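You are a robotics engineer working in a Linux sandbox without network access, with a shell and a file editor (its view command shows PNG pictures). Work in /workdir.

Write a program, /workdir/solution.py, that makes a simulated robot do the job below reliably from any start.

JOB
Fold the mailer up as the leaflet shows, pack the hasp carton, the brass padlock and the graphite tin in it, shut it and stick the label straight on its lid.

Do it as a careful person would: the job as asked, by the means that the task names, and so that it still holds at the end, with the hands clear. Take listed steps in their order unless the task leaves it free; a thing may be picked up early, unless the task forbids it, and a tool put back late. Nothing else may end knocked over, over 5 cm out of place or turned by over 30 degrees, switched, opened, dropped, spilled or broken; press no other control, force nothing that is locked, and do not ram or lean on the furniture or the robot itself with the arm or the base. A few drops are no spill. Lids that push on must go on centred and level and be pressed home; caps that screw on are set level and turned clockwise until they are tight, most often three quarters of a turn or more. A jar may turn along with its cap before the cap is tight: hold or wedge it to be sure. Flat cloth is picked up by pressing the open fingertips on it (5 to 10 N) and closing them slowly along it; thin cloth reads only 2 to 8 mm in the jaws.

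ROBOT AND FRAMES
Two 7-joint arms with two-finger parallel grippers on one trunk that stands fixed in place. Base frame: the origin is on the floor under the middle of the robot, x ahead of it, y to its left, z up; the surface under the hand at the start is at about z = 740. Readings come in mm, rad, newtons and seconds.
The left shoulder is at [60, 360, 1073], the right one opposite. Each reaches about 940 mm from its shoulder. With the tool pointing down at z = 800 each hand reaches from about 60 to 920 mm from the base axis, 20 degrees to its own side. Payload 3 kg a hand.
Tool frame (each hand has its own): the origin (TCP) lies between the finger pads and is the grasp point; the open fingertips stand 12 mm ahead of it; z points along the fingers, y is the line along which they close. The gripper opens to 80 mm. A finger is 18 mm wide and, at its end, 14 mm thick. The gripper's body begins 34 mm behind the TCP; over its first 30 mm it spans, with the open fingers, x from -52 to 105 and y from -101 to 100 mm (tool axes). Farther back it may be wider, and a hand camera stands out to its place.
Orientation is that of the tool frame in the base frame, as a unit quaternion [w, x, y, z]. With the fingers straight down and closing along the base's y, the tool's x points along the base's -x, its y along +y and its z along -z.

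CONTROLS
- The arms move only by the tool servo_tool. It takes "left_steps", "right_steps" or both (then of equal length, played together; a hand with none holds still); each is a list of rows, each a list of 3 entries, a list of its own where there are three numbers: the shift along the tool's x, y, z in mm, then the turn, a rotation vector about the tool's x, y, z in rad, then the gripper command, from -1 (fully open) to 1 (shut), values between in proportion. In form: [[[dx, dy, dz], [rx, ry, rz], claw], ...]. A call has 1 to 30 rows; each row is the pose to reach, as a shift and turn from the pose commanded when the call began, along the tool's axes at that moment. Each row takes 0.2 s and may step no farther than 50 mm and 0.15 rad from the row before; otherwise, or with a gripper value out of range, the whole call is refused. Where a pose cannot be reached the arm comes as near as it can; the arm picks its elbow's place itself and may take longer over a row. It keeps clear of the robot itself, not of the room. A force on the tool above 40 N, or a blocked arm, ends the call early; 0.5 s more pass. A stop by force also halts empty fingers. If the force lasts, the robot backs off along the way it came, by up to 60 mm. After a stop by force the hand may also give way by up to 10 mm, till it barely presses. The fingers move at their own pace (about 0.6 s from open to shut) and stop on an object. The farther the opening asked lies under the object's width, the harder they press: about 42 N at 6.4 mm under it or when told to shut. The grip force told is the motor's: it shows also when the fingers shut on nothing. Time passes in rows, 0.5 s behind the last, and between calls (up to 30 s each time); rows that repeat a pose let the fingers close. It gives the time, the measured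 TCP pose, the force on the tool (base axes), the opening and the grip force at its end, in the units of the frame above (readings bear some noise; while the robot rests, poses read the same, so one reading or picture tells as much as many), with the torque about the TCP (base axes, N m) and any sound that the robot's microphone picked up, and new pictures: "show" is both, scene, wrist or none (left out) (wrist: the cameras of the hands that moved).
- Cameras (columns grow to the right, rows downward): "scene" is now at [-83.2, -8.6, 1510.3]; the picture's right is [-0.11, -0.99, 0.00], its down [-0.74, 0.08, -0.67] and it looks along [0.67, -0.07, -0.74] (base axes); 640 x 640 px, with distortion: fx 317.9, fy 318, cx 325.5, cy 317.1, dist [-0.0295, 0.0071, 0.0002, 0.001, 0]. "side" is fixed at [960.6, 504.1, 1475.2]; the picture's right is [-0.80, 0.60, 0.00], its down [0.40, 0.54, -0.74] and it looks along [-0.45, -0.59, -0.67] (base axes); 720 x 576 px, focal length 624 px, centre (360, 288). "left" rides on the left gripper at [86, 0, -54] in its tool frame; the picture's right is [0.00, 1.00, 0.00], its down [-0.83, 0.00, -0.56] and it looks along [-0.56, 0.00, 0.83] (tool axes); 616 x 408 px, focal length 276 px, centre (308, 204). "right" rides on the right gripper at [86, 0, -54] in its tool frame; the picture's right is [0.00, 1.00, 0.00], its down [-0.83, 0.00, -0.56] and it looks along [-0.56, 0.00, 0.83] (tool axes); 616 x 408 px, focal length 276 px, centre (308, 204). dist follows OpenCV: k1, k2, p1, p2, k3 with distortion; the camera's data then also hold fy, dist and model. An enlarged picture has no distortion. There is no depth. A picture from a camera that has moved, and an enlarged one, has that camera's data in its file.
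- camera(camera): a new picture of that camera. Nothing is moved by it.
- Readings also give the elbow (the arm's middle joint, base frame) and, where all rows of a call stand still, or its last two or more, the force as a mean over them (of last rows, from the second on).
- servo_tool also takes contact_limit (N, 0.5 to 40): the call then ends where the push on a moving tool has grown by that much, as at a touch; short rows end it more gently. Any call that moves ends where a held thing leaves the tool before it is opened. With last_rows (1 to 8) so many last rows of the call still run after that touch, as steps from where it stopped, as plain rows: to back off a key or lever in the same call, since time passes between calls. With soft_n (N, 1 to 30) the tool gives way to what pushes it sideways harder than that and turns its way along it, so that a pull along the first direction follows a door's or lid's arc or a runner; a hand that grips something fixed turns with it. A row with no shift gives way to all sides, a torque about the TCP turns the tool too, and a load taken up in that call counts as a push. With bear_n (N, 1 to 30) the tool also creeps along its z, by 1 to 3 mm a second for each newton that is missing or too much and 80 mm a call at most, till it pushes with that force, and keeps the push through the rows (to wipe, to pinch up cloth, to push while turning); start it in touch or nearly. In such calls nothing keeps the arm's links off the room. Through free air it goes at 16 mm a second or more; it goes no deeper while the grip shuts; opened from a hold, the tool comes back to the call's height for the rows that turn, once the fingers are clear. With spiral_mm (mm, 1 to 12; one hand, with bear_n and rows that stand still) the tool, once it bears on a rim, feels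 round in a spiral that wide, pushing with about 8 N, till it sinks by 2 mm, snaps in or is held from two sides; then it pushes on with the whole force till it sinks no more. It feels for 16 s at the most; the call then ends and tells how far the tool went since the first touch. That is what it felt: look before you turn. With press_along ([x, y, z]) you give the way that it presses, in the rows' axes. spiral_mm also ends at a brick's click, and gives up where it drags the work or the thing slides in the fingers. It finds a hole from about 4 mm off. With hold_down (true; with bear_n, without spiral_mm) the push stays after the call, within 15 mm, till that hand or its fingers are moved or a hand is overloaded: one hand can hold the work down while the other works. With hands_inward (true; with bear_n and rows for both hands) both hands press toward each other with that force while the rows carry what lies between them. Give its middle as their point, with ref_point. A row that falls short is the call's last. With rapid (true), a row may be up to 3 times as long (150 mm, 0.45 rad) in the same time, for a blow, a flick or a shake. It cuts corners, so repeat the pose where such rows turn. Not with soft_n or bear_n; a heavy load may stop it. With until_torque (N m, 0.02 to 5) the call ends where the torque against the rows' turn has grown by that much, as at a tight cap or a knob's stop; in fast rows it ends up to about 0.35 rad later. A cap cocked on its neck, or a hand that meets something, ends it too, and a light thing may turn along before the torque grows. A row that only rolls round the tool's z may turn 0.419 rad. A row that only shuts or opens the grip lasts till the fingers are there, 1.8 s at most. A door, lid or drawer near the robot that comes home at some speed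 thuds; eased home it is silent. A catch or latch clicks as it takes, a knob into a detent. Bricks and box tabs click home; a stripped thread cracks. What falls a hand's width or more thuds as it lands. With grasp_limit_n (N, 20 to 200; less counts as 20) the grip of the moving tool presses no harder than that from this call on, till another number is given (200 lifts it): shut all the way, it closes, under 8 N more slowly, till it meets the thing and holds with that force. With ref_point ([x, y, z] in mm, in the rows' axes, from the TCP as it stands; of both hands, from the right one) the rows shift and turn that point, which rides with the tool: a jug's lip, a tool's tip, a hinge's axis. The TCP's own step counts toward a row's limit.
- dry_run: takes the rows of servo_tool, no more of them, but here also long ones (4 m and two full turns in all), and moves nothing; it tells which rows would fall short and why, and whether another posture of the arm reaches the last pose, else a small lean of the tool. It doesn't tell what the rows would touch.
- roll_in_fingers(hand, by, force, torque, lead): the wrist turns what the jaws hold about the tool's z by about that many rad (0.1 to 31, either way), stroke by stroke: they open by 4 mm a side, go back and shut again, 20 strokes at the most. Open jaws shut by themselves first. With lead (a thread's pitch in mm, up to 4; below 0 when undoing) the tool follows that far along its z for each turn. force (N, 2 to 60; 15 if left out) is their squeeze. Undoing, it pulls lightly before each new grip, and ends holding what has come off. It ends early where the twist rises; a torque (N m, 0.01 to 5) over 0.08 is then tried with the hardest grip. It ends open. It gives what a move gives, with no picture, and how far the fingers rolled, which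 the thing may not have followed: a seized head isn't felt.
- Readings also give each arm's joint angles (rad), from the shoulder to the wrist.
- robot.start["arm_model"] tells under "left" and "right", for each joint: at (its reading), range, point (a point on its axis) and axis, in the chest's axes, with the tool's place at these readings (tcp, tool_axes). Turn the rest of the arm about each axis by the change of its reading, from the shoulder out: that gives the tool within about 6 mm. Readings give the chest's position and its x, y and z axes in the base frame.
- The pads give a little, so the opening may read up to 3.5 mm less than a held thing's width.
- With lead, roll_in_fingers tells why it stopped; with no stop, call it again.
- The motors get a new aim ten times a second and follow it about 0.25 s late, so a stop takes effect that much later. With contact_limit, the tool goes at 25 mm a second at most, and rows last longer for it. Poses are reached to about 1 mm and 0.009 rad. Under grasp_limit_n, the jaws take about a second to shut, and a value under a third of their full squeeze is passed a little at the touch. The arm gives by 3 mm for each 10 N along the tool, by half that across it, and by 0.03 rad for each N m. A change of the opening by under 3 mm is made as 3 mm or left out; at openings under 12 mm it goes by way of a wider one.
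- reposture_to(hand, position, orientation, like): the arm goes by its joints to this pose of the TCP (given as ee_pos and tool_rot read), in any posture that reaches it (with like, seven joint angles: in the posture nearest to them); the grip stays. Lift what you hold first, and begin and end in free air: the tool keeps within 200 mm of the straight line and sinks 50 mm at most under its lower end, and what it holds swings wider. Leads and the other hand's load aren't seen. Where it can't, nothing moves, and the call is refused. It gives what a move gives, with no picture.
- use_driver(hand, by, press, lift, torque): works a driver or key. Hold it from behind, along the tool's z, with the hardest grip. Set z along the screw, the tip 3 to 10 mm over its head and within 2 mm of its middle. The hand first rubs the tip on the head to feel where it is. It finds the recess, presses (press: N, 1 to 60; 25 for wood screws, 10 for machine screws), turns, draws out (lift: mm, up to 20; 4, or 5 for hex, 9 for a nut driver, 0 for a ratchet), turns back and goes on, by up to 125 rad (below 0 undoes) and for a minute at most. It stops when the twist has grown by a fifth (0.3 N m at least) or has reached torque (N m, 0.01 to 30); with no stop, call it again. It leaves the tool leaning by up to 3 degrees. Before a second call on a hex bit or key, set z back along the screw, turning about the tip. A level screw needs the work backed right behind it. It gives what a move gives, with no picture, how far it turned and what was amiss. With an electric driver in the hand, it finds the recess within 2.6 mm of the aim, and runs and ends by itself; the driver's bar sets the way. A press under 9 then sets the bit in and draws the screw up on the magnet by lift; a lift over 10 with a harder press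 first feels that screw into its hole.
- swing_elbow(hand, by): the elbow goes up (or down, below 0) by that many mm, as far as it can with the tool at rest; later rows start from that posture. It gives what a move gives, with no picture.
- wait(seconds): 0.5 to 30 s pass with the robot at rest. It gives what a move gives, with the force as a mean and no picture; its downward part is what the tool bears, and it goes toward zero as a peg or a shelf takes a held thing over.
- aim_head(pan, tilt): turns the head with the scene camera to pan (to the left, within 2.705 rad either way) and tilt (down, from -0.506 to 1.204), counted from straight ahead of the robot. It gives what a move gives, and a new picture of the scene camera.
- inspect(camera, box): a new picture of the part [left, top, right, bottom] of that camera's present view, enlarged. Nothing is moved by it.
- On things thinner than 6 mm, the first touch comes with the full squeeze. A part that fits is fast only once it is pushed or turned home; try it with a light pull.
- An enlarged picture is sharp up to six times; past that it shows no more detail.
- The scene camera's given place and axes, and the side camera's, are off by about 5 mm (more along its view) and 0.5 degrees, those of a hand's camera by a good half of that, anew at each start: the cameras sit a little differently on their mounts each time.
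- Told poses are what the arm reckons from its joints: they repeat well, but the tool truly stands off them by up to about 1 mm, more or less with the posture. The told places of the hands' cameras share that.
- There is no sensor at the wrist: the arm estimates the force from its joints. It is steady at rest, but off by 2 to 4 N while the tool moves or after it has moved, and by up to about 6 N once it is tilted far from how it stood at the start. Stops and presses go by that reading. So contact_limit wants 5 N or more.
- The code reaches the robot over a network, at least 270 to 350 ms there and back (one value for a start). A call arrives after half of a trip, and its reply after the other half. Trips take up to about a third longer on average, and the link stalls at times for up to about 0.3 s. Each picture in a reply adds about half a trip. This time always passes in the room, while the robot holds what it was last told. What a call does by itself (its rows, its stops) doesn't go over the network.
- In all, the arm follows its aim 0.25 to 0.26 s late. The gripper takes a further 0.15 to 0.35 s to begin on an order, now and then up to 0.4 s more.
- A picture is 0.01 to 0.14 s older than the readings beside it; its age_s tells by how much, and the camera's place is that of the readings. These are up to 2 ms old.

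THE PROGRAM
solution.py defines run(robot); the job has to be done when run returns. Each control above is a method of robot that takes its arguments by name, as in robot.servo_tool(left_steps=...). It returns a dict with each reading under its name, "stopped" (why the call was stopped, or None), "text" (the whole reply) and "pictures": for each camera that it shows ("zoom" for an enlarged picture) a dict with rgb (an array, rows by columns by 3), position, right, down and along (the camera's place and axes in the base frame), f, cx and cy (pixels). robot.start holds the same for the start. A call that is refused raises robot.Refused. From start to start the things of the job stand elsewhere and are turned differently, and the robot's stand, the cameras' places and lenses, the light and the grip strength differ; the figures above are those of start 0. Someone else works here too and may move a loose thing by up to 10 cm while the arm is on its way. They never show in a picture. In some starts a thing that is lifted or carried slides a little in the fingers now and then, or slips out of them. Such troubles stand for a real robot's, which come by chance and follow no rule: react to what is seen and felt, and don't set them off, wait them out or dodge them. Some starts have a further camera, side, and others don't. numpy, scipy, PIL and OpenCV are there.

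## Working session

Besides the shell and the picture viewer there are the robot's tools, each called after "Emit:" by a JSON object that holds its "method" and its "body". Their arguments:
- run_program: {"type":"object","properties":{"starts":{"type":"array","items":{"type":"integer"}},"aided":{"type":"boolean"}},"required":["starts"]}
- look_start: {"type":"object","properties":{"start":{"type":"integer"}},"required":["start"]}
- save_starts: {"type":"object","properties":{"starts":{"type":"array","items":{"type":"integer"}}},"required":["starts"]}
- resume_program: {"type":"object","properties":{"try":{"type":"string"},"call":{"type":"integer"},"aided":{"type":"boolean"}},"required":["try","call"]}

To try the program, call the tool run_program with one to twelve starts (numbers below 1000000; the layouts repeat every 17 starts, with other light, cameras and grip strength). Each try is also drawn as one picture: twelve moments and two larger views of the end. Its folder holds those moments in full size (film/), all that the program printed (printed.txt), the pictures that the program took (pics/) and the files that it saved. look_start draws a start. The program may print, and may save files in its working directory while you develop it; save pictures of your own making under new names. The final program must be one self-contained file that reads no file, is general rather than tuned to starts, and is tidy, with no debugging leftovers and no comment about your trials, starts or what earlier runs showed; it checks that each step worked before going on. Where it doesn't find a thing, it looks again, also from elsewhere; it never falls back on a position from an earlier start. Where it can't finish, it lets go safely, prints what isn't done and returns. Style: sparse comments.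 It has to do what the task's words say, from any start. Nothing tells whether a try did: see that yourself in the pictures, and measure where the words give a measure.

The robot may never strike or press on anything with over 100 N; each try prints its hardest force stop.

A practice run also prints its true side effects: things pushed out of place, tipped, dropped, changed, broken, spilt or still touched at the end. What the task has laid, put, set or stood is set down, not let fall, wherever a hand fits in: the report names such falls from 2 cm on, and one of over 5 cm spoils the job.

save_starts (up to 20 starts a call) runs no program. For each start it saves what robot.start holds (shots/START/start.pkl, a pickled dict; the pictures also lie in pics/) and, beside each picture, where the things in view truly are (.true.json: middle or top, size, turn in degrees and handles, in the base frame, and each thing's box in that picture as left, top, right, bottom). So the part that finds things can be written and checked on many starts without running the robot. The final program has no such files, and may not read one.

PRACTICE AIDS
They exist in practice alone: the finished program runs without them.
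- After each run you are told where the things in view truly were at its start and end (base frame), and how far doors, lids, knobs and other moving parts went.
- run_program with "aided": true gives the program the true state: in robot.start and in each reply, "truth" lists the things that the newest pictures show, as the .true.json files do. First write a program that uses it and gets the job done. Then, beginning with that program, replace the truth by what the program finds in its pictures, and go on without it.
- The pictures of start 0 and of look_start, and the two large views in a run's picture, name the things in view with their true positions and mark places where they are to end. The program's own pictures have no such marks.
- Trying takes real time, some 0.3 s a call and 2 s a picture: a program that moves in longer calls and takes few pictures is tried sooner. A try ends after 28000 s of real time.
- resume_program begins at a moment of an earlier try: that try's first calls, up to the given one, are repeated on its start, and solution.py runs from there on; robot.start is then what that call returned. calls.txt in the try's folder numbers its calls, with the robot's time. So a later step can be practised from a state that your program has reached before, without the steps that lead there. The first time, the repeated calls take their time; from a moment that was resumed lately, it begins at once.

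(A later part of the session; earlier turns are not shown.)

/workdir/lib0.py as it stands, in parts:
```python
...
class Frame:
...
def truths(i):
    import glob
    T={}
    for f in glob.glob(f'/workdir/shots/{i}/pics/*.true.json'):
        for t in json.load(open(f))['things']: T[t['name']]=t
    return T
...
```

```bash
cd /workdir; cat shut.py; cat label.py; cat model.py; cat solution.py; cat lg mont
```

```text
from stages import *
HL=np.array([56.5,0,59.4]); Y=np.array([0,1.,0])
def ev(a): a=np.radians(a); return np.array([-np.cos(a),0,np.sin(a)])
def lidpt(eps,s,out=0): return HL+s*ev(eps)+out*ev(eps+90)
def flappt(eps,psi,t,out=0): return lidpt(eps,109.4)+t*ev(eps-psi)+out*ev(eps-psi+90)
def flap(F,s,eps,psi,g=0,back=0,gam=20,v=42):
    R=ry(eps-psi-90)@tool(90*s,gam,90*s)
    return F.at(flappt(eps,psi,40)+s*v*Y,R,(0,0,back),g)
def sweep(F,s,phi,eps,out=0,lean=70,g=60):
    a=np.radians(phi); r=np.interp(phi,[0,90,160],[36,44,40]); k=np.clip((phi-80)/20,0,1); r-=13.3*k*np.clip((150-phi)/50,0,1)
    q=lidpt(eps,74,-r*np.sin(a)+(1.5+out)*np.cos(a))+s*Y*(82+r*np.cos(a)+(1.5+out)*np.sin(a))
    R=ry(eps-92)@tool(-90*s,lean,90*s); j=np.sign(R[0,1])
    return F.at(q,R,(6,j*(g/2+13.3*k),12),g)
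def vee(F,eps,psi,lean=None,g=80,t=30,gap=0):
    """left hand: front finger on the flap, back finger on the lid"""
    a=flappt(eps,psi,t,1.5+gap)
    if lean is None:
        h=(a-lidpt(eps,0,1.5))@ev(eps+90); lean=eps+np.degrees(np.arcsin(h/g))
    R=ry(lean)@tool(90); j=-np.sign(R[0,1]); k=np.clip((eps-psi-lean)/15+.5,0,1)
    return F.at(a,R,(0,j*(g/2+13.3*k),12),g)
def now(b,n,d): return b.T.get('mailer '+n,{'now':d})['now']
def path(keys,n):
    k=np.array(keys,float); return [a+(c-a)*t/n for a,c in zip(k,k[1:]) for t in range(1,n+1)]
K4='L TF LLW RLW'.split()
def crease(b,F):
    e=90-now(b,'lid',-19)
    ks=path([(e,0),(150,100)],12)
    b.move(left=[F.at([-20,160,300],tool(90))])
    swing(b,'left',[flap(F,1,e,0,50,80)]+[flap(F,1,*k) for k in ks[3::4]])
    b.move(left=[flap(F,1,e,0,50,20),flap(F,1,e,0,50)]); b.move(left=[flap(F,1,e,0,0)]); state(b,'flap held')
    b.move(left=[flap(F,1,*k) for k in ks]); look(b,'peak',('side',),K4)
    b.move(left=[flap(F,1,*k) for k in path([(150,100),(124,53)],6)]); state(b,'back')
    b.move(left=[flap(F,1,124,53,40)]*2); b.move(left=[flap(F,1,124,53,40,60)]); look(b,'let go',('side',),K4)
def pack(b,F):
    for name,w,u,v,roll in(('hasp carton',36,2,-47,14),('brass padlock',40,-10,45,-14),('graphite tin',44,10,-3,0)):
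        t=b.T[name]; c=np.array(t['centre']); ax=t['yaw']+(90 if 'carton' in name else 0)
        if 'tin' in name: ax=b.T['order board']['yaw']+90
        R=tool((ax+90)%180); top=c+[0,0,10.5]; via=F.at([-10,250,130],tool(135))
        b.move(left=[via[:2]+(w+16,),(top+[0,0,90],R),(top+[0,0,25],R)])
        b.move(left=[(top,R)],step=15); b.move(left=[(top,R,0)],grasp_limit_n=20 if 'carton' in name else 40); print(name,b.last['left_gripper_width'],b.last['left_grip_force'])
        put=lambda dz,g:F.at([u,v,18.5+dz+(3 if roll==0 else 0)],rx(-roll)@tool(180),(0,0,10.5),g)
        b.move(left=[(top+[0,0,90],R)]); b.call('wait',seconds=0.5); print('weight',b.force('left'))
        b.move(left=[via,put(90,0),put(20,0),put(8,0),put(0,0)]); state(b,'put'); print(b.last['left_gripper_width'])
        b.move(left=[put(0,w+4)]*2); b.move(left=[put(90,w+4)]); state(b,'left it'); print(F.inv(b.T[name]['centre']),b.T[name]['yaw'],b.T[name]['tilt'])
        F=tframe(b)
    b.move(left=[via],grasp_limit_n=200)
def wings(b,s,peak=152):
    h,o=('left','right') if s>0 else ('right','left'); look(b,'wing',('scene',),K4)
    F=tframe(b); e=90-now(b,'lid',-19); p=now(b,'tuck flap',52)
    swing(b,h,[sweep(F,s,0,e,25)[:1]+sweep(F,s,0,e)[1:]][:0]+[(sweep(F,s,0,e,25)[0]+F.R@[0,70*s,40],sweep(F,s,0,e)[1])]+[sweep(F,s,k,e) for k in(0,90,150)])
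    swing(b,o,[flap(F,-s,e,p,50,80),flap(F,-s,e,p)])
    b.move(**{o:[flap(F,-s,e,p,50,20),flap(F,-s,e,p,50)],h:[sweep(F,s,0,e,12)]}); b.move(**{o:[flap(F,-s,e,p,0)]}); state(b,'flap held')
    for ks in((0,15,30,45),(60,75,90,105),(120,130,140,peak)): b.move(**{h:[sweep(F,s,k,e) for k in ks]}); look(b,f'sweep{ks[-1]}',('side',),K4)
    b.call('wait',seconds=3)
    w=sweep(F,s,90,e,12); b.move(**{h:[sweep(F,s,k,e) for k in(135,120,105,90)]+[w,(w[0]+F.R@[0,80*s,60],w[1])]})
    b.move(**{o:[flap(F,-s,e,p,40)]*2}); w=flap(F,-s,e,p,40,70); b.move(**{o:[w,(w[0]+F.R@[0,-100*s,0],w[1])]}); look(b,'done',('side',),K4)
def shut(b):
    look(b,'shut',('scene',),K4); F=tframe(b); e=90-now(b,'lid',-19); p=now(b,'tuck flap',52)+4
    w=vee(F,e,p,8,gap=12); up=(w[0]+[0,0,40],w[1],80); ks=((45,p),(41,68),(38,80),(36,95),(34,108),(28,108),(21,106))
    b.move(left=[up,w])
    for es in((e,110,100,90),(80,70),(60,52)): b.move(left=[vee(F,k,p,np.interp(k,[60,110],[22,8])) for k in es],step=12); look(b,f'push{es[-1]}',('side',),K4)
    for k in ks: b.move(left=[vee(F,*k)],step=5); look(b,f'vee{k}',('side',),K4); b.zoom('side',F.p([0,0,60]),130,f'v{k[0]}')
    for u,z in((-24,74),(-26,68),(-27,64),(-27,60)):
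        b.move(left=[F.at([u,0,z],tool(90),g=80)],step=4); look(b,f'home{z}',('side',),K4)
    b.call('wait',seconds=5); b.move(left=[F.at([-27,0,75],tool(90)),F.at([-27,100,200],tool(90))]); look(b,'shut',('side',),K4); b.zoom('scene',F.p([0,0,50]),130,'shut')
def pack(b,F):
    via=F.at([-10,250,130],tool(135))
    for name,w,u,v,roll in(('hasp carton',36,2,-47,14),('brass padlock',40,-8,45,-14),('graphite tin',44,8,-3,0)):
        for tr in range(3):
            b.move(left=[via[:2]+(w+16,)]); look(b,'via',('scene',),'')
            t=b.T[name]; c=np.array(t['centre']); ax=t['yaw']+(90 if 'carton' in name else 0)
            if 'tin' in name: ax=b.T['order board']['yaw']+90
            if 'lock' in name: c=c-rz(t['yaw'])@[0,13,0]
            R=tool((ax+90)%180); top=c+[0,0,6]
            b.move(left=[(top+[0,0,90],R),(top+[0,0,25],R)])
            b.move(left=[(top,R)],step=15); b.move(left=[(top,R,0)],grasp_limit_n=20 if 'carton' in name else 40); print(name,b.last['left_gripper_width'],b.last['left_grip_force'])
            b.move(left=[(top+[0,0,25],R),(top+[0,0,90],R)]); print(b.last['left_gripper_width'])
            if b.last['left_gripper_width']>w-5: break
        put=lambda dz,g:F.at([u,v,(22.5 if roll==0 else 18.5)+dz],rx(-roll)@tool(180),(0,0,6),g)
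        b.move(left=[via,put(90,0),put(20,0),put(8,0),put(0,0)]); state(b,'put'); print(b.last['left_gripper_width'])
        b.move(left=[put(0,w+4)]*2); b.move(left=[put(90,w+4)]); look(b,'left it',('scene',),''); print(F.inv(b.T[name]['centre']),b.T[name]['yaw'],b.T[name]['tilt'])
        F=tframe(b)
    b.move(left=[via],grasp_limit_n=200)
def tuck(F,eps,psi,t=30,gap=0,g=60):
    """both fingertips on the outer face of the flap, closing line along the crease"""
    lean=np.interp(eps-psi,[-20,10,60],[0,10,8]); R=ry(lean)@tool(180); n=R.T@-ev(eps-psi+90)
    tips=np.array([(8.7,0,9),(5.7,0,12),(-5.7,0,12),(-8.7,0,9)]); w=np.exp(tips@n*1.5)
    return F.at(flappt(eps,psi,t,1.5+gap),R,w@tips/w.sum(),g)
def backstop(F,du=0,dz=0,lean=45,cam=180): return F.at([58.5+du,0,30+dz],tool(cam,lean,0),(5.7 if cam==0 else -5.7,0,12),40)
def tuck(F,eps,psi,t=30,gap=0,g=60):
    """both fingertips on the outer face of the flap, closing line along the crease"""
    lean=np.interp(eps-psi,[-80,-20,10,60],[-8,0,8,8]); R=ry(lean)@tool(180); n=R.T@-ev(eps-psi+90)
    tips=np.array([(8.7,0,9),(5.7,0,12),(-5.7,0,12),(-8.7,0,9)]); w=np.exp(tips@n*1.5)
    return F.at(flappt(eps,psi,t,1.5+gap),R,w@tips/w.sum(),g)
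def backstop(F,du=0,dz=0): return F.at([58.5+du,0,35+dz],tool(180,42,0),(6,0,11.7),60)
def shut(b):
    look(b,'shut',('scene',),K4); F=tframe(b); e=90-now(b,'lid',-26); p=now(b,'tuck flap',49)+4
    w=tuck(F,e,p,gap=12); up=(w[0]+[0,0,40],w[1],60); ks=((47,58),(43,68),(40,80),(37,95),(35,108),(29,108),(22,107))
    away=backstop(F,40,190); away=(away[0]+[0,-290,0],)+away[1:]
    swing(b,'right',[away,backstop(F)])
    b.move(left=[up,w])
    b.move(left=[tuck(F,k,p) for k in np.linspace(e,50,8)],step=12); look(b,'pushed',('scene',),K4)
    b.move(right=[backstop(F,60,90),backstop(F,40,30),backstop(F,10),backstop(F,3),backstop(F)]); state(b,'backstop')
    for k in ks: b.move(left=[tuck(F,*k)],step=5); look(b,f'tuck{k}',('side',),K4)
    w=tuck(F,22,107,gap=10); b.move(left=[w,(w[0]+[0,0,50],w[1])]); look(b,'let go',('side',),K4)
    b.move(right=[backstop(F,10),backstop(F,40,30),backstop(F,60,90),away])
    on=lambda z:F.at([-38,0,z],tool(180),g=60)
    b.move(left=[on(120),on(90)])
    for z in(80,70,64,61,59): b.move(left=[on(z)],step=4); look(b,f'home{z}',('side',),K4)
    b.call('wait',seconds=5); b.move(left=[on(75),F.at([-27,200,200],tool(180))]); look(b,'shut',('side',),K4); b.zoom('scene',F.p([0,0,50]),130,'shut')
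    b.call('wait',seconds=10); look(b,'later',('side',),K4)
    c=np.array(b.T['label']['centre']); a=b.T['label']['yaw']+90
    b.move(right=[(c+rz(a)@[-60,0,100],tool(a+180))]); b.zoom('right',c,70,'lab0')
def vee(F,eps,psi,g=50,lean=None,t=30,gap=0,v=0):
    """left hand: front finger on the flap, back finger on the lid"""
    a=flappt(eps,psi,t,1.5+gap)
    if lean is None: lean=eps+np.degrees(np.arcsin((a-lidpt(eps,0,1.5))@ev(eps+90)/g))
    R=ry(lean)@tool(90); j=-np.sign(R[0,1]); k=np.clip((eps-psi-lean)/15+.5,0,1)
    return F.at(a+v*Y,R,(0,j*(g/2+13.3*k),12),g)
def backstop(F,du=0,dz=0,v=0,cam=180,lean=42,g=80): return F.at([59+du,v,35+dz],tool(cam,lean,0),(6 if cam else -6,0,11.7),g)
def backstop(F,du=0,dz=0,dv=0,lean=38): return F.at([59+du,dv,46+dz],tool(0,lean,0),(-6,0,11.7),50)
def shut(b):
    look(b,'shut',('scene',),K4); F=tframe(b); e=90-now(b,'lid',-26); p=now(b,'tuck flap',49)+5
    w=vee(F,e,p,40,8,gap=12); up=(w[0]+[0,0,40],w[1],40); ks=((45,58),(41,68),(38,80),(36,95),(34,108),(28,108),(21,106))
    away=backstop(F,40,190); away=(away[0]+[0,-290,0],)+away[1:]
    swing(b,'right',[away,backstop(F)])
    b.move(left=[up,w])
    b.move(left=[vee(F,k,p,40,8) for k in np.linspace(e,55,8)]+[vee(F,*ks[0],40)],step=12); look(b,'pushed',('side',),K4)
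    b.move(left=[vee(F,*ks[1],40)],step=5)
    for way in([(70,60,-140),(60,20,0),(10,0),(0,0)],[(40,60,-140),(20,10,-60),(10,0),(0,0)]):
        print(dry(b,right=[backstop(F,*k) for k in way])['text'][:400])
    b.move(right=[backstop(F,40,80,-160),backstop(F,20,10,-60),backstop(F,10),backstop(F,3),backstop(F)]); state(b,'backstop')
    for k in ks[1:]: b.move(left=[vee(F,*k,40)],step=5); look(b,f'tuck{k}',('side',),K4)
    w=vee(F,21,106,40); b.move(left=[(w[0],w[1],64)]*2); b.move(left=[(w[0]+[-10,0,50],w[1])]); look(b,'let go',('side',),K4)
    b.move(right=[backstop(F,10),backstop(F,20,10,-60),backstop(F,40,80,-160),away])
    on=lambda z:F.at([-38,0,z],tool(180),g=60)
    b.move(left=[on(130),on(95)])
    for z in(80,70,64,61,59): b.move(left=[on(z)],step=4); look(b,f'home{z}',('side',),K4)
    b.call('wait',seconds=5); b.move(left=[on(75),F.at([-27,200,200],tool(180))]); look(b,'shut',('side',),K4); b.zoom('scene',F.p([0,0,50]),130,'shut')
    b.call('wait',seconds=10); look(b,'later',('side',),K4)
from shut import *
def hold(G,x,z,beta,g,cam=90,y=0): return G.at([x,y,z],tool(cam,90-beta,180),g=g)
def dab(F,u,v,z,g=30,lean=30): return F.at([u,v,z],tool(0,lean,0),(-5.7,0,12),g)
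def shot(b,n):
    b.k=getattr(b,'k',0)+1; n=f'p{b.k}_{n}'; P=b.pose('right'); b.zoom('right',P[0]+P[1]@[0,0,15],45,n); t=b.last.get('truth'); print(n,b.T['label']['centre'],b.T['label']['yaw'],b.T['label']['tilt'],b.force('right'),b.force('left'),b.last['right_gripper_width'])
def label(b,B=42):
    look(b,'label',('scene',),''); F=Frame([498,-84],0); t=b.T['label']; G=Frame(t['centre'],t['yaw']+90); V=-20
    best=[]
    for cam in(90,-90):
        way=[hold(G,-60,130,B,24,cam),hold(G,-9,76,B,24,cam),hold(G,-50,150,B,0,cam),hold(F,-10,130,B,0,cam,V),hold(F,-6,72,B,0,cam,V)]
        best.append((ARM['right'].posture(way)[0],cam,way))
    print([x[:2] for x in best]); _,cam,way=max(best,key=lambda x:x[0])
    swing(b,'right',way)
    b.move(right=[hold(G,-45,80,B,32,cam),hold(G,-25,80,B,32,cam),hold(G,-9,80,B,32,cam)]); shot(b,'l0')
    for i,g in enumerate((22,14,7,0)): b.move(right=[hold(G,-9,80,B,g,cam)]*2,grasp_limit_n=20); shot(b,f'l1{"abcd"[i]}')
    b.move(right=[hold(G,-8,86,B,0,cam)],step=3); shot(b,'l3')
    b.move(right=[hold(G,-8,94,B,0,cam)],step=3); shot(b,'l4')
    b.move(right=[hold(G,-8,115,B,0,cam)],step=3); shot(b,'l5')
    b.move(right=way[2:4]+[hold(F,-2,95,B,0,cam,V)]); shot(b,'l6'); b.zoom('scene',F.p([0,V,60]),70,'s0')
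    for i,(u,z) in enumerate(((0,85),(-3,79),(-5,73))): b.move(right=[hold(F,u,z,B,0,cam,V)],step=3); shot(b,f'l{7+i}')
    b.move(right=[hold(F,-5,73,B,14,cam,V)]*3); shot(b,'l10')
    for i,(u,z) in enumerate(((-10,79),(-16,79),(-24,79),(-40,85))): b.move(right=[hold(F,u,z,B,14,cam,V)],step=3); shot(b,f'l{11+i}')
    b.move(right=[hold(F,-40,150,B,14,cam,-250)]); b.zoom('scene',F.p([0,V,60]),70,'s1'); b.zoom('side',F.p([0,V,60]),70,'s2')
    on=lambda u,z:F.at([u,V,z],tool(180),g=36)
    for u in(18,2,-14):
        b.move(left=[on(u,80),on(u,66)]); b.move(left=[on(u,54)],step=3,contact_limit=6); print(F.inv(b.pose('left')[0]),b.force('left')); b.move(left=[on(u,80)]); look(b,'dab',('scene',),K4)
    b.move(left=[F.at([-27,200,200],tool(180))]); b.zoom('scene',F.p([0,V,60]),70,'s3'); print(b.T['label'])
def poke(F,u,v,z,az=30,lean=52): return F.at([u,v,z],tool(az,lean,az),(-6,0,11.7),0)
def label(b,B=42):
    look(b,'label',('scene',),''); F=Frame([498,-84],0); t=b.T['label']; G=Frame(t['centre'],t['yaw']+90); V=-20
    best=[]
    for cam in(90,-90):
        way=[hold(G,-60,130,B,24,cam),hold(G,-9,76,B,24,cam),hold(G,-50,150,B,0,cam),hold(F,-10,130,B,0,cam,V),hold(F,-6,72,B,0,cam,V)]
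        best.append((ARM['right'].posture(way)[0]+(cam<0)*.05,cam,way))
    print([x[:2] for x in best]); _,cam,way=max(best,key=lambda x:x[0])
    swing(b,'right',way)
    swing(b,'left',[poke(F,60,160,200),poke(F,19,V,60)])
    b.move(right=[hold(G,-45,80,B,32,cam),hold(G,-25,80,B,32,cam),hold(G,-9,80,B,32,cam)])
    b.move(right=[hold(G,-9,80,B,g,cam) for g in(22,22,14,14,7,7,0,0)],grasp_limit_n=20); shot(b,'held')
    for x in(-11,-13,-15,-18,-21,-25,-30,-36,-44): b.move(right=[hold(G,x,80,B,0,cam)],step=3); shot(b,f'x{x}')
    b.move(right=way[2:4]+[hold(F,-8,95,B,0,cam,V)]); b.zoom('scene',F.p([0,V,60]),70,'s0')
    for i,(u,z) in enumerate(((-6,85),(-9,79),(-11,73))): b.move(right=[hold(F,u,z,B,0,cam,V)],step=3)
    shot(b,'laid')
    b.move(left=[poke(F,60,60,110),poke(F,25,V,80),poke(F,19,V,68)]); b.move(left=[poke(F,19,V,50)],step=3,contact_limit=6); print(F.inv(b.pose('left')[0]+b.pose('left')[1]@[-6,0,11.7])); shot(b,'poked')
    b.move(right=[hold(F,-11,73,B,14,cam,V)]*3); shot(b,'open')
    for i,(u,z) in enumerate(((-14,77),(-18,77),(-24,77),(-32,77),(-45,85))): b.move(right=[hold(F,u,z,B,14,cam,V)],step=3); shot(b,f'out{i}')
    b.move(right=[hold(F,-60,150,B,14,cam,-60),hold(F,-40,190,B,14,cam,-300)]); b.move(left=[poke(F,19,V,80),poke(F,40,200,160)]); b.zoom('scene',F.p([0,V,60]),70,'s1')
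    on=lambda u,z:F.at([u,V,z],tool(90),g=36)
    on=lambda u,z:F.at([u,V,z],tool(180),g=36)
    swing(b,'left',[F.at([0,200,200],tool(180)),on(0,60)])
    for u in(18,2,-14):
        b.move(left=[on(u,80),on(u,66)]); b.move(left=[on(u,54)],step=3,contact_limit=6); print(F.inv(b.pose('left')[0]),b.force('left')); b.move(left=[on(u,80)]); look(b,'dab',('scene',),K4)
    b.move(left=[F.at([-27,200,200],tool(180))]); b.zoom('scene',F.p([0,V,60]),70,'s3'); print(b.T['label'])
def shot2(b,n,G):
    b.k=getattr(b,'k',0)+1; n=f'p{b.k}_{n}'; P=b.pose('right'); b.zoom('side',G.p([0,0,80]),45,n); b.zoom('right',G.p([0,0,78]),45,'q'+n)
    print(n,G.inv(b.T['label']['centre']),b.T['label']['yaw'],b.T['label']['tilt'],G.inv(b.T['label feeder']['centre']),b.T['label feeder']['tilt'],'F',G.R.T@b.force('right'),b.last['right_gripper_width'])
def label(b,B=42):
    look(b,'label',('scene',),''); F=Frame([498,-84],0); t=b.T['label']; G=Frame(t['centre'],t['yaw']+90); V=-20; cam=-90
    swing(b,'left',[F.at([-50,420,200],tool(180))])
    v=G.at([-15,-95,80],tool(-90,45,-90),(0,0,0),80)
    swing(b,'right',[(v[0]+[0,0,100],v[1]),v]); b.move(right=[v]); b.zoom('right',G.p([0,0,76]),45,'v0'); b.zoom('right',G.p([40,0,50]),110,'v1')
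    b.move(right=[(v[0]+[0,0,100],v[1])])
    way=[hold(G,-60,130,B,24,cam),hold(G,-9,76,B,24,cam),hold(G,20,110,100,0,cam)]
    swing(b,'right',way)
    b.move(right=[hold(G,-45,83,B,32,cam),hold(G,-25,83,B,32,cam),hold(G,-15,83,B,32,cam)]); shot2(b,'open',G)
    b.move(right=[hold(G,-15,83,B,g,cam) for g in(22,22,14,14,7,7,0,0)],grasp_limit_n=20); shot2(b,'held',G)
    for x,z,be in((-13,86,52),(-10,89,64),(-6,91,76),(-2,93,88),(2,95,95),(6,97,100),(10,100,100),(14,104,100),(18,110,100),(22,118,100)):
        b.move(right=[hold(G,x,z,be,0,cam)],step=3); shot2(b,f'b{be}',G)
        if np.linalg.norm(b.force('right'))>16: break
def rep(b,n,G,pic=True):
    b.k=getattr(b,'k',0)+1; n=f'p{b.k}_{n}'; b.zoom('right',G.p([0,-10,78]),50,n)
    print(n,G.inv(b.T['label']['centre']),b.T['label']['yaw'],b.T['label']['tilt'],G.inv(b.T['label feeder']['centre']),b.T['label feeder']['tilt'],'F',G.R.T@b.force('right'),'M',np.round(G.R.T@b.last['right_wrist_torque'],2).tolist(),b.last['right_gripper_width'])
def label(b,B=42):
    look(b,'label',('scene',),''); F=Frame([498,-84],0); t=b.T['label']; G=Frame(t['centre'],t['yaw']+90); V=-20; cam=90; y=-28
    way=[hold(G,-60,130,B,24,cam),hold(G,-9,76,B,24,cam)]
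    swing(b,'right',way)
    b.move(right=[hold(G,-45,79,B,32,cam,y),hold(G,-25,79,B,32,cam,y),hold(G,-11,79,B,32,cam,y)])
    b.move(right=[hold(G,-11,79,B,g,cam,y) for g in(22,22,14,14,7,7,0,0)],grasp_limit_n=30); rep(b,'held',G)
    for z in(81,83,85,87,89,92,95,99,104,110):
        b.move(right=[hold(G,-11,z,B,0,cam,y)],step=3); rep(b,f'z{z}',G)
        if np.linalg.norm(b.force('right'))>11:
            b.call('wait',seconds=10); rep(b,'waited',G); break
    else: return
    z-=3
    for r in(-8,-16,-24,-32,0,10,20,30):
        p,R,g=hold(G,-11,z,B,0,cam,y); tip=p+R@[0,0,12]; R=G.R@rx(r)@G.R.T@R
        b.move(right=[(tip-R@[0,0,12],R,0)],step=3); rep(b,f'r{r}',G)
def side(G,x,y,z,g,beta=35): return G.at([x,y,z],tool(180,90-beta,-90),g=g)
def poke(F,u,v,z): return F.at([u,v,z],tool(90,35,90),(-6,0,11.7),0)
def rep(b,n,G,P=None):
    b.k=getattr(b,'k',0)+1; n=f'p{b.k}_{n}'; b.zoom('right',b.pose('right')[0]+b.pose('right')[1]@[0,0,35],50,n)
    print(n,G.inv(b.T['label']['centre']),b.T['label']['yaw'],b.T['label']['tilt'],'F',G.R.T@b.force('right'),G.R.T@b.force('left'),b.last['right_gripper_width'])
def label(b):
    look(b,'label',('scene',),''); F=Frame([498,-84],0); t=b.T['label']; G=Frame(t['centre'],t['yaw']+90); V=-20; X=-17.5; L=Frame(F.p([0,V,0]),0)
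    way=[side(G,X,-80,130,30),side(G,X,-22,83,30),side(G,X,-22,150,0),side(L,X,-26,150,0),side(L,X,-26,73,0)]
    swing(b,'right',way); swing(b,'left',[poke(F,0,120,180),poke(F,0,0,60)])
    b.move(right=[side(G,X,-60,80,32),side(G,X,-22,80,32)]); rep(b,'open',G)
    b.move(right=[side(G,X,-22,z,g) for z,g in((80,22),(80,22),(81,14),(81,14),(82,7),(82,7),(82,0),(82,0))],grasp_limit_n=30); rep(b,'held',G)
    for y,z in((-22,86),(-21,92),(-19,100),(-16,108),(-13,116),(-13,130)):
        b.move(right=[side(G,X,y,z,0)],step=3); rep(b,f'z{z}',G)
        if np.linalg.norm(b.force('right'))>9: return
    b.move(right=way[2:4]+[side(L,X,-13,110,0)]); rep(b,'over',L); b.zoom('scene',F.p([0,V,60]),70,'s0')
    for y,z in((-13,98),(-18,88),(-21,80),(-22,73)): b.move(right=[side(L,X,y,z,0)],step=3); rep(b,f'lay{z}',L)
    b.zoom('scene',F.p([0,V,60]),70,'s1')
    for u in(14,-14,0):
        b.move(left=[poke(L,u,26,70),poke(L,u,26,63)]); b.move(left=[poke(L,u,26,50)],step=3,contact_limit=6); print(L.inv(b.pose('left')[0]+b.pose('left')[1]@[-6,0,11.7])); rep(b,'poked',L)
        if u: b.move(left=[poke(L,u,26,70)])
    b.move(right=[side(L,X,-19,77,10)]*3); rep(b,'open',L)
    for i,(y,z) in enumerate(((-23,77),(-28,77),(-34,77),(-42,77),(-55,80))): b.move(right=[side(L,X,y,z,10)],step=3); rep(b,f'out{i}',L)
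    b.move(right=[side(L,X,-200,190,10)]); b.move(left=[poke(L,0,26,80),poke(F,0,160,160)]); b.zoom('scene',F.p([0,V,60]),70,'s2')
    on=lambda u,z,g:L.at([u,0,z],tool(180),g=g)
    b.move(left=[on(0,100,0)])
    for g in(0,37):
      for u in(0,16,-16):
        b.move(left=[on(u,72,g),on(u,66,g),on(u,62,g),on(u,59,g)]+[on(u,56.5,g)]*3); print(L.inv(b.pose('left')[0]),b.force('left')); b.move(left=[on(u,72,g)])
    b.move(left=[F.at([-27,200,200],tool(180))]); b.zoom('scene',F.p([0,V,60]),70,'s3'); b.zoom('side',F.p([0,V,60]),70,'s4'); print(b.T['label'])
    look(b,'end',('scene',),K4)
import numpy as np, cv2, pickle
from lib0 import *
def sym(p): return np.array(list(p)+[(a,-b) for a,b in p[::-1]],float)
EAR=np.array([(0,3.3),(48,3.8),(52,8),(52,41.3),(27.5,55),(0,56.3)])
WING=np.array([(0,2.3),(7.5,3.6),(16,7.2),(24.5,14),(32.7,24),(41,35),(49,48),(49,85),(0,101.5)])
TUCK=sym([(0,77.5),(32,77.5),(42,73.5),(49,64.5),(51,54)])
FLAT=dict(FW=0,BW=0,L=0,TF=0,**{s+n:0 for s in 'LR' for n in('FE','BE','OW','WT','IW','LW')})
def panels(A):
    """name -> origin, axes (out, along, inner normal as columns), outline"""
    A={**FLAT,**A}; P={}; X,Y,Z=np.eye(3)
    def add(n,o,out,al,nr,poly):
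        t=np.radians(A[n]); a=out*np.cos(t)+nr*np.sin(t); c=nr*np.cos(t)-out*np.sin(t)
        P[n]=(o,np.c_[a,al,c],np.array(poly,float)); return o,a,al,c
    O=np.array([0,0,1.5]); P['B']=(O,np.eye(3),sym([(-56.5,93.3),(56.5,93.3)]))
    f=add('FW',O-56.5*X,-X,Y,Z,sym([(0,90),(58.3,90),(58.3,11),(52,9),(47.5,2)]))
    k=add('BW',O+56.5*X,X,Y,Z,sym([(0,90),(57.9,90)]))
    l=add('L',k[0]+57.9*k[1],k[1],Y,k[3],sym([(0,82),(109.4,82)]))
    add('TF',l[0]+109.4*l[1],l[1],Y,l[3],TUCK)
    for S,s in(('L',1),('R',-1)):
        add(S+'FE',f[0]+90*s*Y,s*Y,f[1],f[3],EAR); add(S+'BE',k[0]+90*s*Y,s*Y,k[1],k[3],EAR)
        add(S+'LW',l[0]+82*s*Y,s*Y,l[1],l[3],WING)
        w=add(S+'OW',O+93.3*s*Y,s*Y,X,Z,sym([(0,56.8),(7,58.2),(57.9,58.2)]))
        w=add(S+'WT',w[0]+57.9*w[1],w[1],X,w[3],sym([(0,54),(7,54)]))
        add(S+'IW',w[0]+7*w[1],w[1],X,w[3],sym([(0,54),(56.6,51)]))
    return P
_c={}
def pts(poly):
    k=poly.tobytes()
    if k not in _c:
        o=[a+(b-a)*t for a,b in zip(poly,np.roll(poly,-1,0)) for t in np.arange(0,1,2/max(2,np.linalg.norm(b-a)))]
        lo,hi=poly.min(0),poly.max(0); c=poly.astype(np.float32)
        o+=[(x,y) for x in np.arange(lo[0],hi[0],3) for y in np.arange(lo[1],hi[1],3) if cv2.pointPolygonTest(c,(float(x),float(y)),False)>0]
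        _c[k]=np.array(o)
    return _c[k]
def hand(g):
    h=g/2; B={}
    for n,s in(('+',1),('-',-1)):
        y=lambda a,b:sorted((s*(h+a),s*(h+b)))
        B['tip'+n]=[(-8.7,8.7),y(0,13.3),(-5.5,12)]
        B['strut'+n]=[(-9,9),y(4,19),(-14,-5.5)]; B['strut2'+n]=[(-10.5,10.5),y(6,25),(-34,-14)]
    B['body']=[(-21,21),(-101,101),(-70,-34)]; B['body2']=[(-31,31),(-98,98),(-100,-70)]
    B['dark']=[(-52,-20),(-22,22),(-81,-44)]; B['cam']=[(77,111),(-13,13),(-80,-49)]; B['stalk']=[(30,80),(-6,6),(-105,-62)]
    B['link7']=[(-44,44),(-44,44),(-190,-107)]
    return {n:np.array(v,float) for n,v in B.items()}
def sdf(box,q):
    d=np.abs(q-box.mean(1))-(box[:,1]-box[:,0])/2
    return np.linalg.norm(np.maximum(d,0),axis=-1)+np.minimum(d.max(-1),0)
def boxpts(b):
    g=np.stack(np.meshgrid(*[np.linspace(a,c,int((c-a)/6)+2) for a,c in b]),-1).reshape(-1,3); return g[sdf(b,g)>-1e-6]
def check(A,hands,lim=6,edge=-1e9):
    """hands: list of (p,R,gap) in the mailer frame; returns pairs nearer than lim"""
    out=[]; P=panels(A); W={n:o+pts(poly)@M[:,:2].T for n,(o,M,poly) in P.items()}
    for i,(p,R,g) in enumerate(hands):
        H=hand(g)
        for n,w in W.items():
            q=(w-p)@R
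            for m,b in H.items():
                d=sdf(b,q).min()-1.5
                if d<lim: out.append((d,f'h{i}.{m}-{n}'))
        for m,b in H.items():
            w=boxpts(b)@R.T+p; k=w[:,0]>edge-3
            if k.any() and w[k,2].min()<lim: out.append((w[k,2].min(),f'h{i}.{m}-table'))
    if len(hands)==2:
        (p,R,g),(p2,R2,g2)=hands
        out.append(min((sdf(b2,(boxpts(b)@R.T+p-p2)@R2).min(),f'HH {m}-{m2}') for m,b in hand(g).items() for m2,b2 in hand(g2).items()))
    return ' '.join(f'{n}:{d:.0f}' for d,n in sorted(out))
def draw(A,hands,views=((180,5),(90,5),(215,35),(180,89)),S=420,sc=0.85):
    faces=[]
    for n,(o,M,poly) in panels(A).items(): faces.append((o+poly@M[:,:2].T,(110,160,205)))
    for i,(p,R,g) in enumerate(hands):
        for m,b in hand(g).items():
            for ax in range(3):
                for e in(0,1):
                    q=np.zeros((4,3)); q[:,ax]=b[ax,e]; q[:,(ax+1)%3]=b[(ax+1)%3,[0,1,1,0]]; q[:,(ax+2)%3]=b[(ax+2)%3,[0,0,1,1]]
                    faces.append((q@R.T+p,((220,170,150),(150,210,160))[i]))
    ims=[]
    for az,el in views:
        a,e=np.radians([az,el]); d=np.array([np.cos(a)*np.cos(e),np.sin(a)*np.cos(e),np.sin(e)]); r=np.array([-np.sin(a),np.cos(a),0]); u=np.cross(d,r)
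        im=np.full((S,S,3),255,np.uint8)
        for q,c in sorted(faces,key=lambda f:(f[0]@d).mean()):
            w=q-[0,0,70]; px=np.int32(np.c_[S/2+sc*w@r,S/2-sc*w@u]); ov=im.copy(); cv2.fillPoly(ov,[px],c); im=cv2.addWeighted(ov,.6,im,.4,0); cv2.polylines(im,[px],True,(40,40,40),1,cv2.LINE_AA)
        ims.append(im)
    return np.hstack(ims)
def at(q,R,off=(0,0,12),g=0): return (np.array(q,float)-R@np.array(off,float),R,g)
ST=pickle.load(open('/workdir/shots/0/start.pkl','rb')); AM=ST['arm_model']; CH=np.array(ST['chest position'])
def fk(h,q):
    m=AM[h]; R=np.eye(3); t=np.zeros(3); J=[]
    for p,a,d in zip(np.array(m['point']),np.array(m['axis']),np.array(q)-m['at']):
        J.append((R@p+t+CH,R@a)); Q=rv(a/np.linalg.norm(a)*d); t=t+R@(p-Q@p); R=R@Q
    return R@m['tcp']+t+CH,R@np.array(m['tool_axes']).T,J
def ik(h,p,R,q=None,n=150):
    m=AM[h]; lo,hi=np.array(m['range']).T; q=np.array(m['at'] if q is None else q,float)
    for i in range(n):
        P,Q,J=fk(h,q); e=np.r_[(p-P)/300,Rot.from_matrix(R@Q.T).as_rotvec()]
        if np.linalg.norm(e)<1e-3 and i>15: break
        Jm=np.array([np.r_[np.cross(a,P-o)/300,a] for o,a in J]).T; Ji=Jm.T@np.linalg.inv(Jm@Jm.T+2e-3*np.eye(6))
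        x=(q-(lo+hi)/2)/((hi-lo)/2); d=Ji@e+(np.eye(7)-Ji@Jm)@(-0.3*x**5)*(i<n-30)
        q=np.clip(q+d*min(1,0.25/np.abs(d).max()),lo,hi)
    return q,np.linalg.norm(e)*300,np.minimum(q-lo,hi-q)
import sys; sys.path.insert(0,'/workdir')
from label import *
@dev
def run(b):
    sync(b); label(b)
#!/bin/bash
d=$(ls -d runs/* | tail -1); [ -n "$1" ] && d=$(ls -d runs/$1* | tail -1)
cat $d/log.txt | sed -E 's/ [A-Z]+=-?0\b//g; s/array//g; s/\.0\b//g; s/  +/ /g' | cut -c1-230
echo "total calls: $(tail -1 $d/calls.txt)"
#!/usr/bin/env python3
import sys,glob,cv2,numpy as np,re
# mont cols width pattern... (patterns relative to newest run unless they contain /)
d=sorted(glob.glob('runs/*'))[-1]
cols=int(sys.argv[1]); W=int(sys.argv[2]); fs=[]
key=lambda f:[int(t) if t.isdigit() else t for t in re.split(r'(\d+)',f)]
for p in sys.argv[3:]: fs+=sorted(glob.glob(p if p.startswith(('runs','tmp','shots')) else d+'/'+p),key=key)
ims=[]
for f in fs:
    im=cv2.imread(f); im=cv2.resize(im,(W,int(im.shape[0]*W/im.shape[1])),interpolation=cv2.INTER_AREA)
    cv2.putText(im,(f.split('/')[1][4:]+' ' if f.startswith('runs') and not f.startswith(d) else '')+f.split('/')[-1][:-4],(4,16),0,0.5,(0,0,255),1); ims.append(im)
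rows=[]
for i in range(0,len(ims),cols):
    r=ims[i:i+cols]; H=max(x.shape[0] for x in r)
    r=[np.pad(x,((0,H-x.shape[0]),(0,0),(0,0))) for x in r]+[np.zeros((H,W,3),'u1')]*(cols-len(r))
    rows.append(np.hstack(r))
cv2.imwrite('tmp/a.png',np.vstack(rows))
```

View /workdir/start0/pics/000_scene.png

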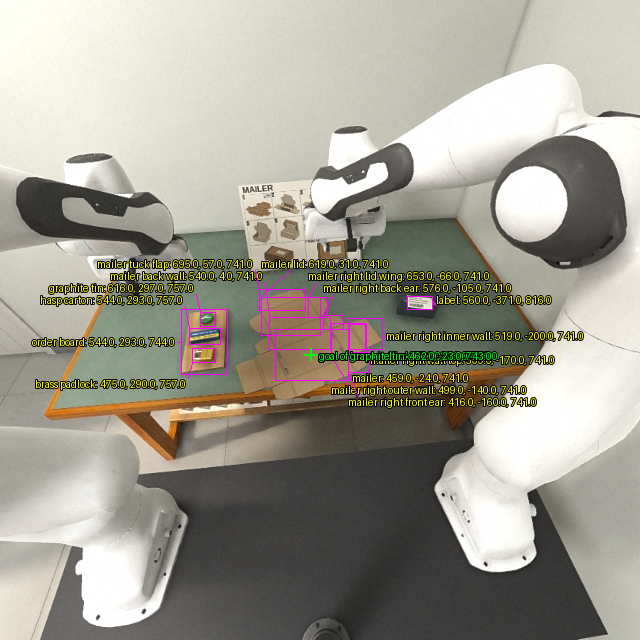

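```bash
cd /workdir; python3 - <<'E'
from lib0 import *
for i in range(17):
    T=truths(i); m=T['mailer']; F=Frame(m['centre'],m['yaw']+90)
    print(i,'M',np.round(m['centre'][:2]),round(F.yaw),*[f"{k[:12]} {np.round(T[k]['centre'][:2])} {T[k]['yaw']:.0f}" for k in ('order board','label','hasp carton','brass padlock','graphite tin') if k in T])
print([k for k in truths(0) if 'mailer ' not in k])
s=pickle.load(open('shots/0/start.pkl','rb')); print(s['text'][:1500] if 'text' in s else '', s.keys())
E
ls shots/0/pics; cat shots/0/pics/*scene*.true.json | head -c 1500
```

```text
0 M [459. -24.] 19 order board [544. 293.] -87 label [ 560. -371.] -105 hasp carton [544. 293.] -84 brass padloc [475. 290.] -3 graphite tin [616. 297.] -87
1 M [511.  39.] 23 label [ 607. -278.] -83 hasp carton [586. 331.] -91 brass padloc [516. 336.] -10 graphite tin [658. 326.] -94
2 M [496. -60.] 14 order board [592. 235.] 80 label [ 518. -470.] -71 hasp carton [592. 235.] 83 brass padloc [661. 222.] 164 graphite tin [521. 247.] 80
3 M [504. -64.] 1 order board [578. 211.] -102 label [ 571. -422.] -58 hasp carton [578. 211.] -99 brass padloc [510. 227.] -18 graphite tin [648. 196.] -102
4 M [526. -49.] -27 order board [583. 289.] -89 label [ 567. -361.] -115 hasp carton [583. 289.] -86 brass padloc [513. 289.] -5 graphite tin [655. 290.] -89
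5 M [451. -32.] 3 order board [542. 285.] -89 label [ 507. -338.] -109 hasp carton [542. 285.] -86 brass padloc [472. 286.] -5 graphite tin [614. 286.] -89
6 M [ 514. -155.] 22 order board [624. 150.] -96 label [ 523. -520.] -101 hasp carton [624. 150.] -93 brass padloc [555. 159.] -12 graphite tin [696. 142.] -96
7 M [ 540. -132.] -10 order board [557. 204.] 61 label [ 600. -377.] -118 hasp carton [557. 204.] 64 brass padloc [618. 170.] 145 graphite tin [494. 238.] 61
8 M [445. -55.] 12 order board [546. 239.] -91 label [ 478. -403.] -116 hasp carton [546. 239.] -88 brass padloc [476. 241.] -7 graphite tin [618. 238.] -91
9 M [ 503. -142.] -20 label [ 539. -468.] -121 hasp carton [538. 185.] -90 brass padloc [468. 190.] -9 graphite tin [609. 182.] -93
10 M [ 574. -125.] 29 label [ 565. -455.] -67 hasp carton [682. 243.] -107 brass padloc [617. 268.] -26 graphite tin [750. 218.] -110
11 M [ 522. -133.] -23 order board [589. 202.] -97 label [ 556. -448.] -108 hasp carton [589. 202.] -94 brass padloc [520. 212.] -13 graphite tin [661. 193.] -97
12 M [ 456. -176.] -29 order board [454. 197.] 93 label [ 461. -478.] -102 hasp carton [454. 197.] 96 brass padloc [524. 199.] 177 graphite tin [382. 194.] 93
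13 M [498. -19.] 12 order board [589. 318.] -97 label [ 620. -217.] -124 hasp carton [589. 318.] -94 brass padloc [520. 328.] -13 graphite tin [660. 310.] -97
14 M [ 462. -208.] 13 order board [539. 136.] -94 label [ 556. -499.] -78 hasp carton [539. 136.] -91 brass padloc [469. 142.] -10 graphite tin [610. 131.] -94
15 M [500. -25.] -10 order board [569. 250.] 76 label [ 470. -381.] -125 hasp carton [569. 250.] 79 brass padloc [637. 233.] 160 graphite tin [499. 267.] 76
16 M [541. -78.] 9 order board [680. 253.] -72 label [ 675. -374.] -122 hasp carton [680. 253.] -69 brass padloc [613. 232.] 12 graphite tin [749. 275.] -72
['mailer', 'hasp carton', 'brass padlock', 'graphite tin', 'label', 'order board']
t: 0.0
left_ee_pos: [489.9, 325.9, 1023.0]
left_tool_rot: [0.0, 0.0, 1.0, 0.0]
left_ft_force: [0.0, 0.1, 0.0]
left_wrist_torque: [-0.01, 0.0, -0.01]
left_gripper_width: 80.1
left_grip_force: 0.1
left_joint angles: [-0.009, -0.291, 0.086, 2.519, 0.031, 0.913, 0.056]
left_elbow: [48.0, 352.8, 1399.0]
right_ee_pos: [607.8, -132.4, 1010.6]
right_tool_rot: [0.0, 0.0, 1.0, 0.0]
right_ft_force: [-0.1, -0.2, 0.0]
right_wrist_torque: [0.01, 0.0, 0.0]
right_gripper_width: 80.1
right_grip_force: 0.1
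right_joint angles: [0.295, 0.195, 0.103, 1.979, -0.024, 0.969, 0.41]
right_elbow: [192.9, -310.8, 1366.9]
chest position: [0.2, 0.1, 1073.1]
chest axes: [[1.0, 0.0, 0.0], [0.0, 1.0, 0.0], [0.0, 0.0, 1.0]]
head pan, tilt: [-0.106, 0.836] dict_keys(['stopped', 'text', 't', 'left_ee_pos', 'left_tool_rot', 'left_ft_force', 'left_wrist_torque', 'left_gripper_width', 'left_grip_force', 'left_joint angles', 'left_elbow', 'right_ee_pos', 'right_tool_rot', 'right_ft_force', 'right_wrist_torque', 'right_gripper_width', 'right_grip_force', 'right_joint angles', 'right_elbow', 'chest position', 'chest axes', 'head pan, tilt', 'pictures', 'arm_model'])
000_left.json
000_left.png
000_left.true.json
000_right.json
000_right.png
000_right.true.json
000_scene.json
000_scene.png
000_scene.true.json
000_side.json
000_side.png
000_side.true.json
{"time_s": 0.0, "things": [{"name": "mailer", "centre": [459.0, -24.0, 741.0], "size": [186.0, 113.0, 3.0], "yaw": -71.0, "tilt": 0, "foot_top_z": [740.0, 743.0], "box": [275, 329, 348, 380]}, {"name": "hasp carton", "centre": [544.0, 293.0, 757.0], "size": [85.0, 36.0, 16.0], "yaw": -84.0, "tilt": 0, "foot_top_z": [749.0, 765.0], "box": [189, 328, 220, 344]}, {"name": "mailer inside", "top": [462.0, -23.0, 743.0], "size": [142.0, 86.0], "yaw": -71.0}, {"name": "brass padlock", "centre": [475.0, 290.0, 757.0], "size": [40.0, 62.0, 16.0], "yaw": -3.0, "tilt": 0, "foot_top_z": [749.0, 765.0], "box": [192, 348, 215, 362]}, {"name": "graphite tin", "centre": [616.0, 297.0, 757.0], "size": [44.0, 44.0, 16.0], "yaw": -87.0, "tilt": 0, "foot_top_z": [749.0, 765.0], "box": [200, 312, 215, 326]}, {"name": "label", "centre": [560.0, -371.0, 816.0], "size": [76.0, 50.0, 0.0], "yaw": -105.0, "tilt": 0, "foot_top_z": [815.0, 816.0], "box": [407, 296, 432, 309]},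 {"name": "mailer right back ear", "centre": [576.0, -105.0, 741.0], "handles": [[578.0, -125.0, 741.0]], "moves": "turns", "axis": [-0.95, -0.33, 0.0], "pivot": [569.0, -81.0, 741.0], "now": 0.0, "shut_open": [90.0, 0.0], "box": [323, 315, 343, 329]}, {"name": "mailer right lid wing", "centre": [653.0, -66.0, 741.0], "handles": [[671.0, -81.0, 741.0]], "moves": "turns", "axis": [-0.95, -0.33, 0.0], "pivot": [644.0, -47.0, 741.0], "now": 0.0, "shut_open": [90.0, 0.0], "box": [308, 297, 327, 317]}, {"name": "order board", "centre": 
```

```bash
cd /workdir
ls runs/054*/pics | head -12; ls runs/054*/ | head -30; for d in 046 048 049 054 061; do echo $d $(ls runs/$d*/pics/*.png 2>/dev/null | wc -l); done; f=$(ls runs/061*/pics/*zoom*.json | grep -v true | head -1); cat $f; echo; cat shots/0/pics/000_scene.json; echo; cat shots/0/pics/000_left.json
```

```text
240_side.json
240_side.png
242_scene.json
242_scene.png
243_side.json
243_side.png
244_scene.json
244_scene.png
248_side.json
248_side.png
254_side.json
254_side.png
calls.txt
film
film.png
log.txt
pics
printed.txt
shut.pkl
shut.png
solution.py
046 11
048 18
049 25
054 21
061 53
{"position": [546.8, -383.5, 858.6], "right": [0.3038, 0.4863, 0.8193], "down": [0.4609, -0.8276, 0.3204], "along": [0.8339, 0.2803, -0.4755], "f": 496.2, "cx": 308.0, "cy": 118.6, "age_s": 0.029}
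{"position": [-83.2, -8.6, 1510.3], "right": [-0.1067, -0.9943, 0.0], "down": [-0.738, 0.0792, -0.6702], "along": [0.6663, -0.0715, -0.7422], "f": 317.9, "cx": 325.5, "cy": 317.1, "fy": 318.0, "dist": [-0.0295, 0.0071, 0.0002, 0.001, 0], "model": "radial", "age_s": 0.029}
{"position": [402.9, 326.7, 1077.2], "right": [-0.0013, 1.0, 0.0001], "down": [0.8267, 0.0009, 0.5626], "along": [0.5626, 0.0009, -0.8267], "f": 276.1, "cx": 308.0, "cy": 204.0, "age_s": 0.033}
```

```bash
cd /workdir; python3 - <<'E'
import cv2,numpy as np
ims=[]
for i in (0,7,13,10,103,112):
    a=cv2.imread(f'shots/{i}/pics/000_scene.png')[200:480,100:540]; b=cv2.imread(f'shots/{i}/pics/000_left.png')
    ims.append(np.hstack([a,cv2.resize(b,(423,280))]))
cv2.imwrite('tmp/a.png',np.vstack([np.hstack(ims[i:i+2]) for i in(0,2,4)]))
E
```

```text
(no output)
```

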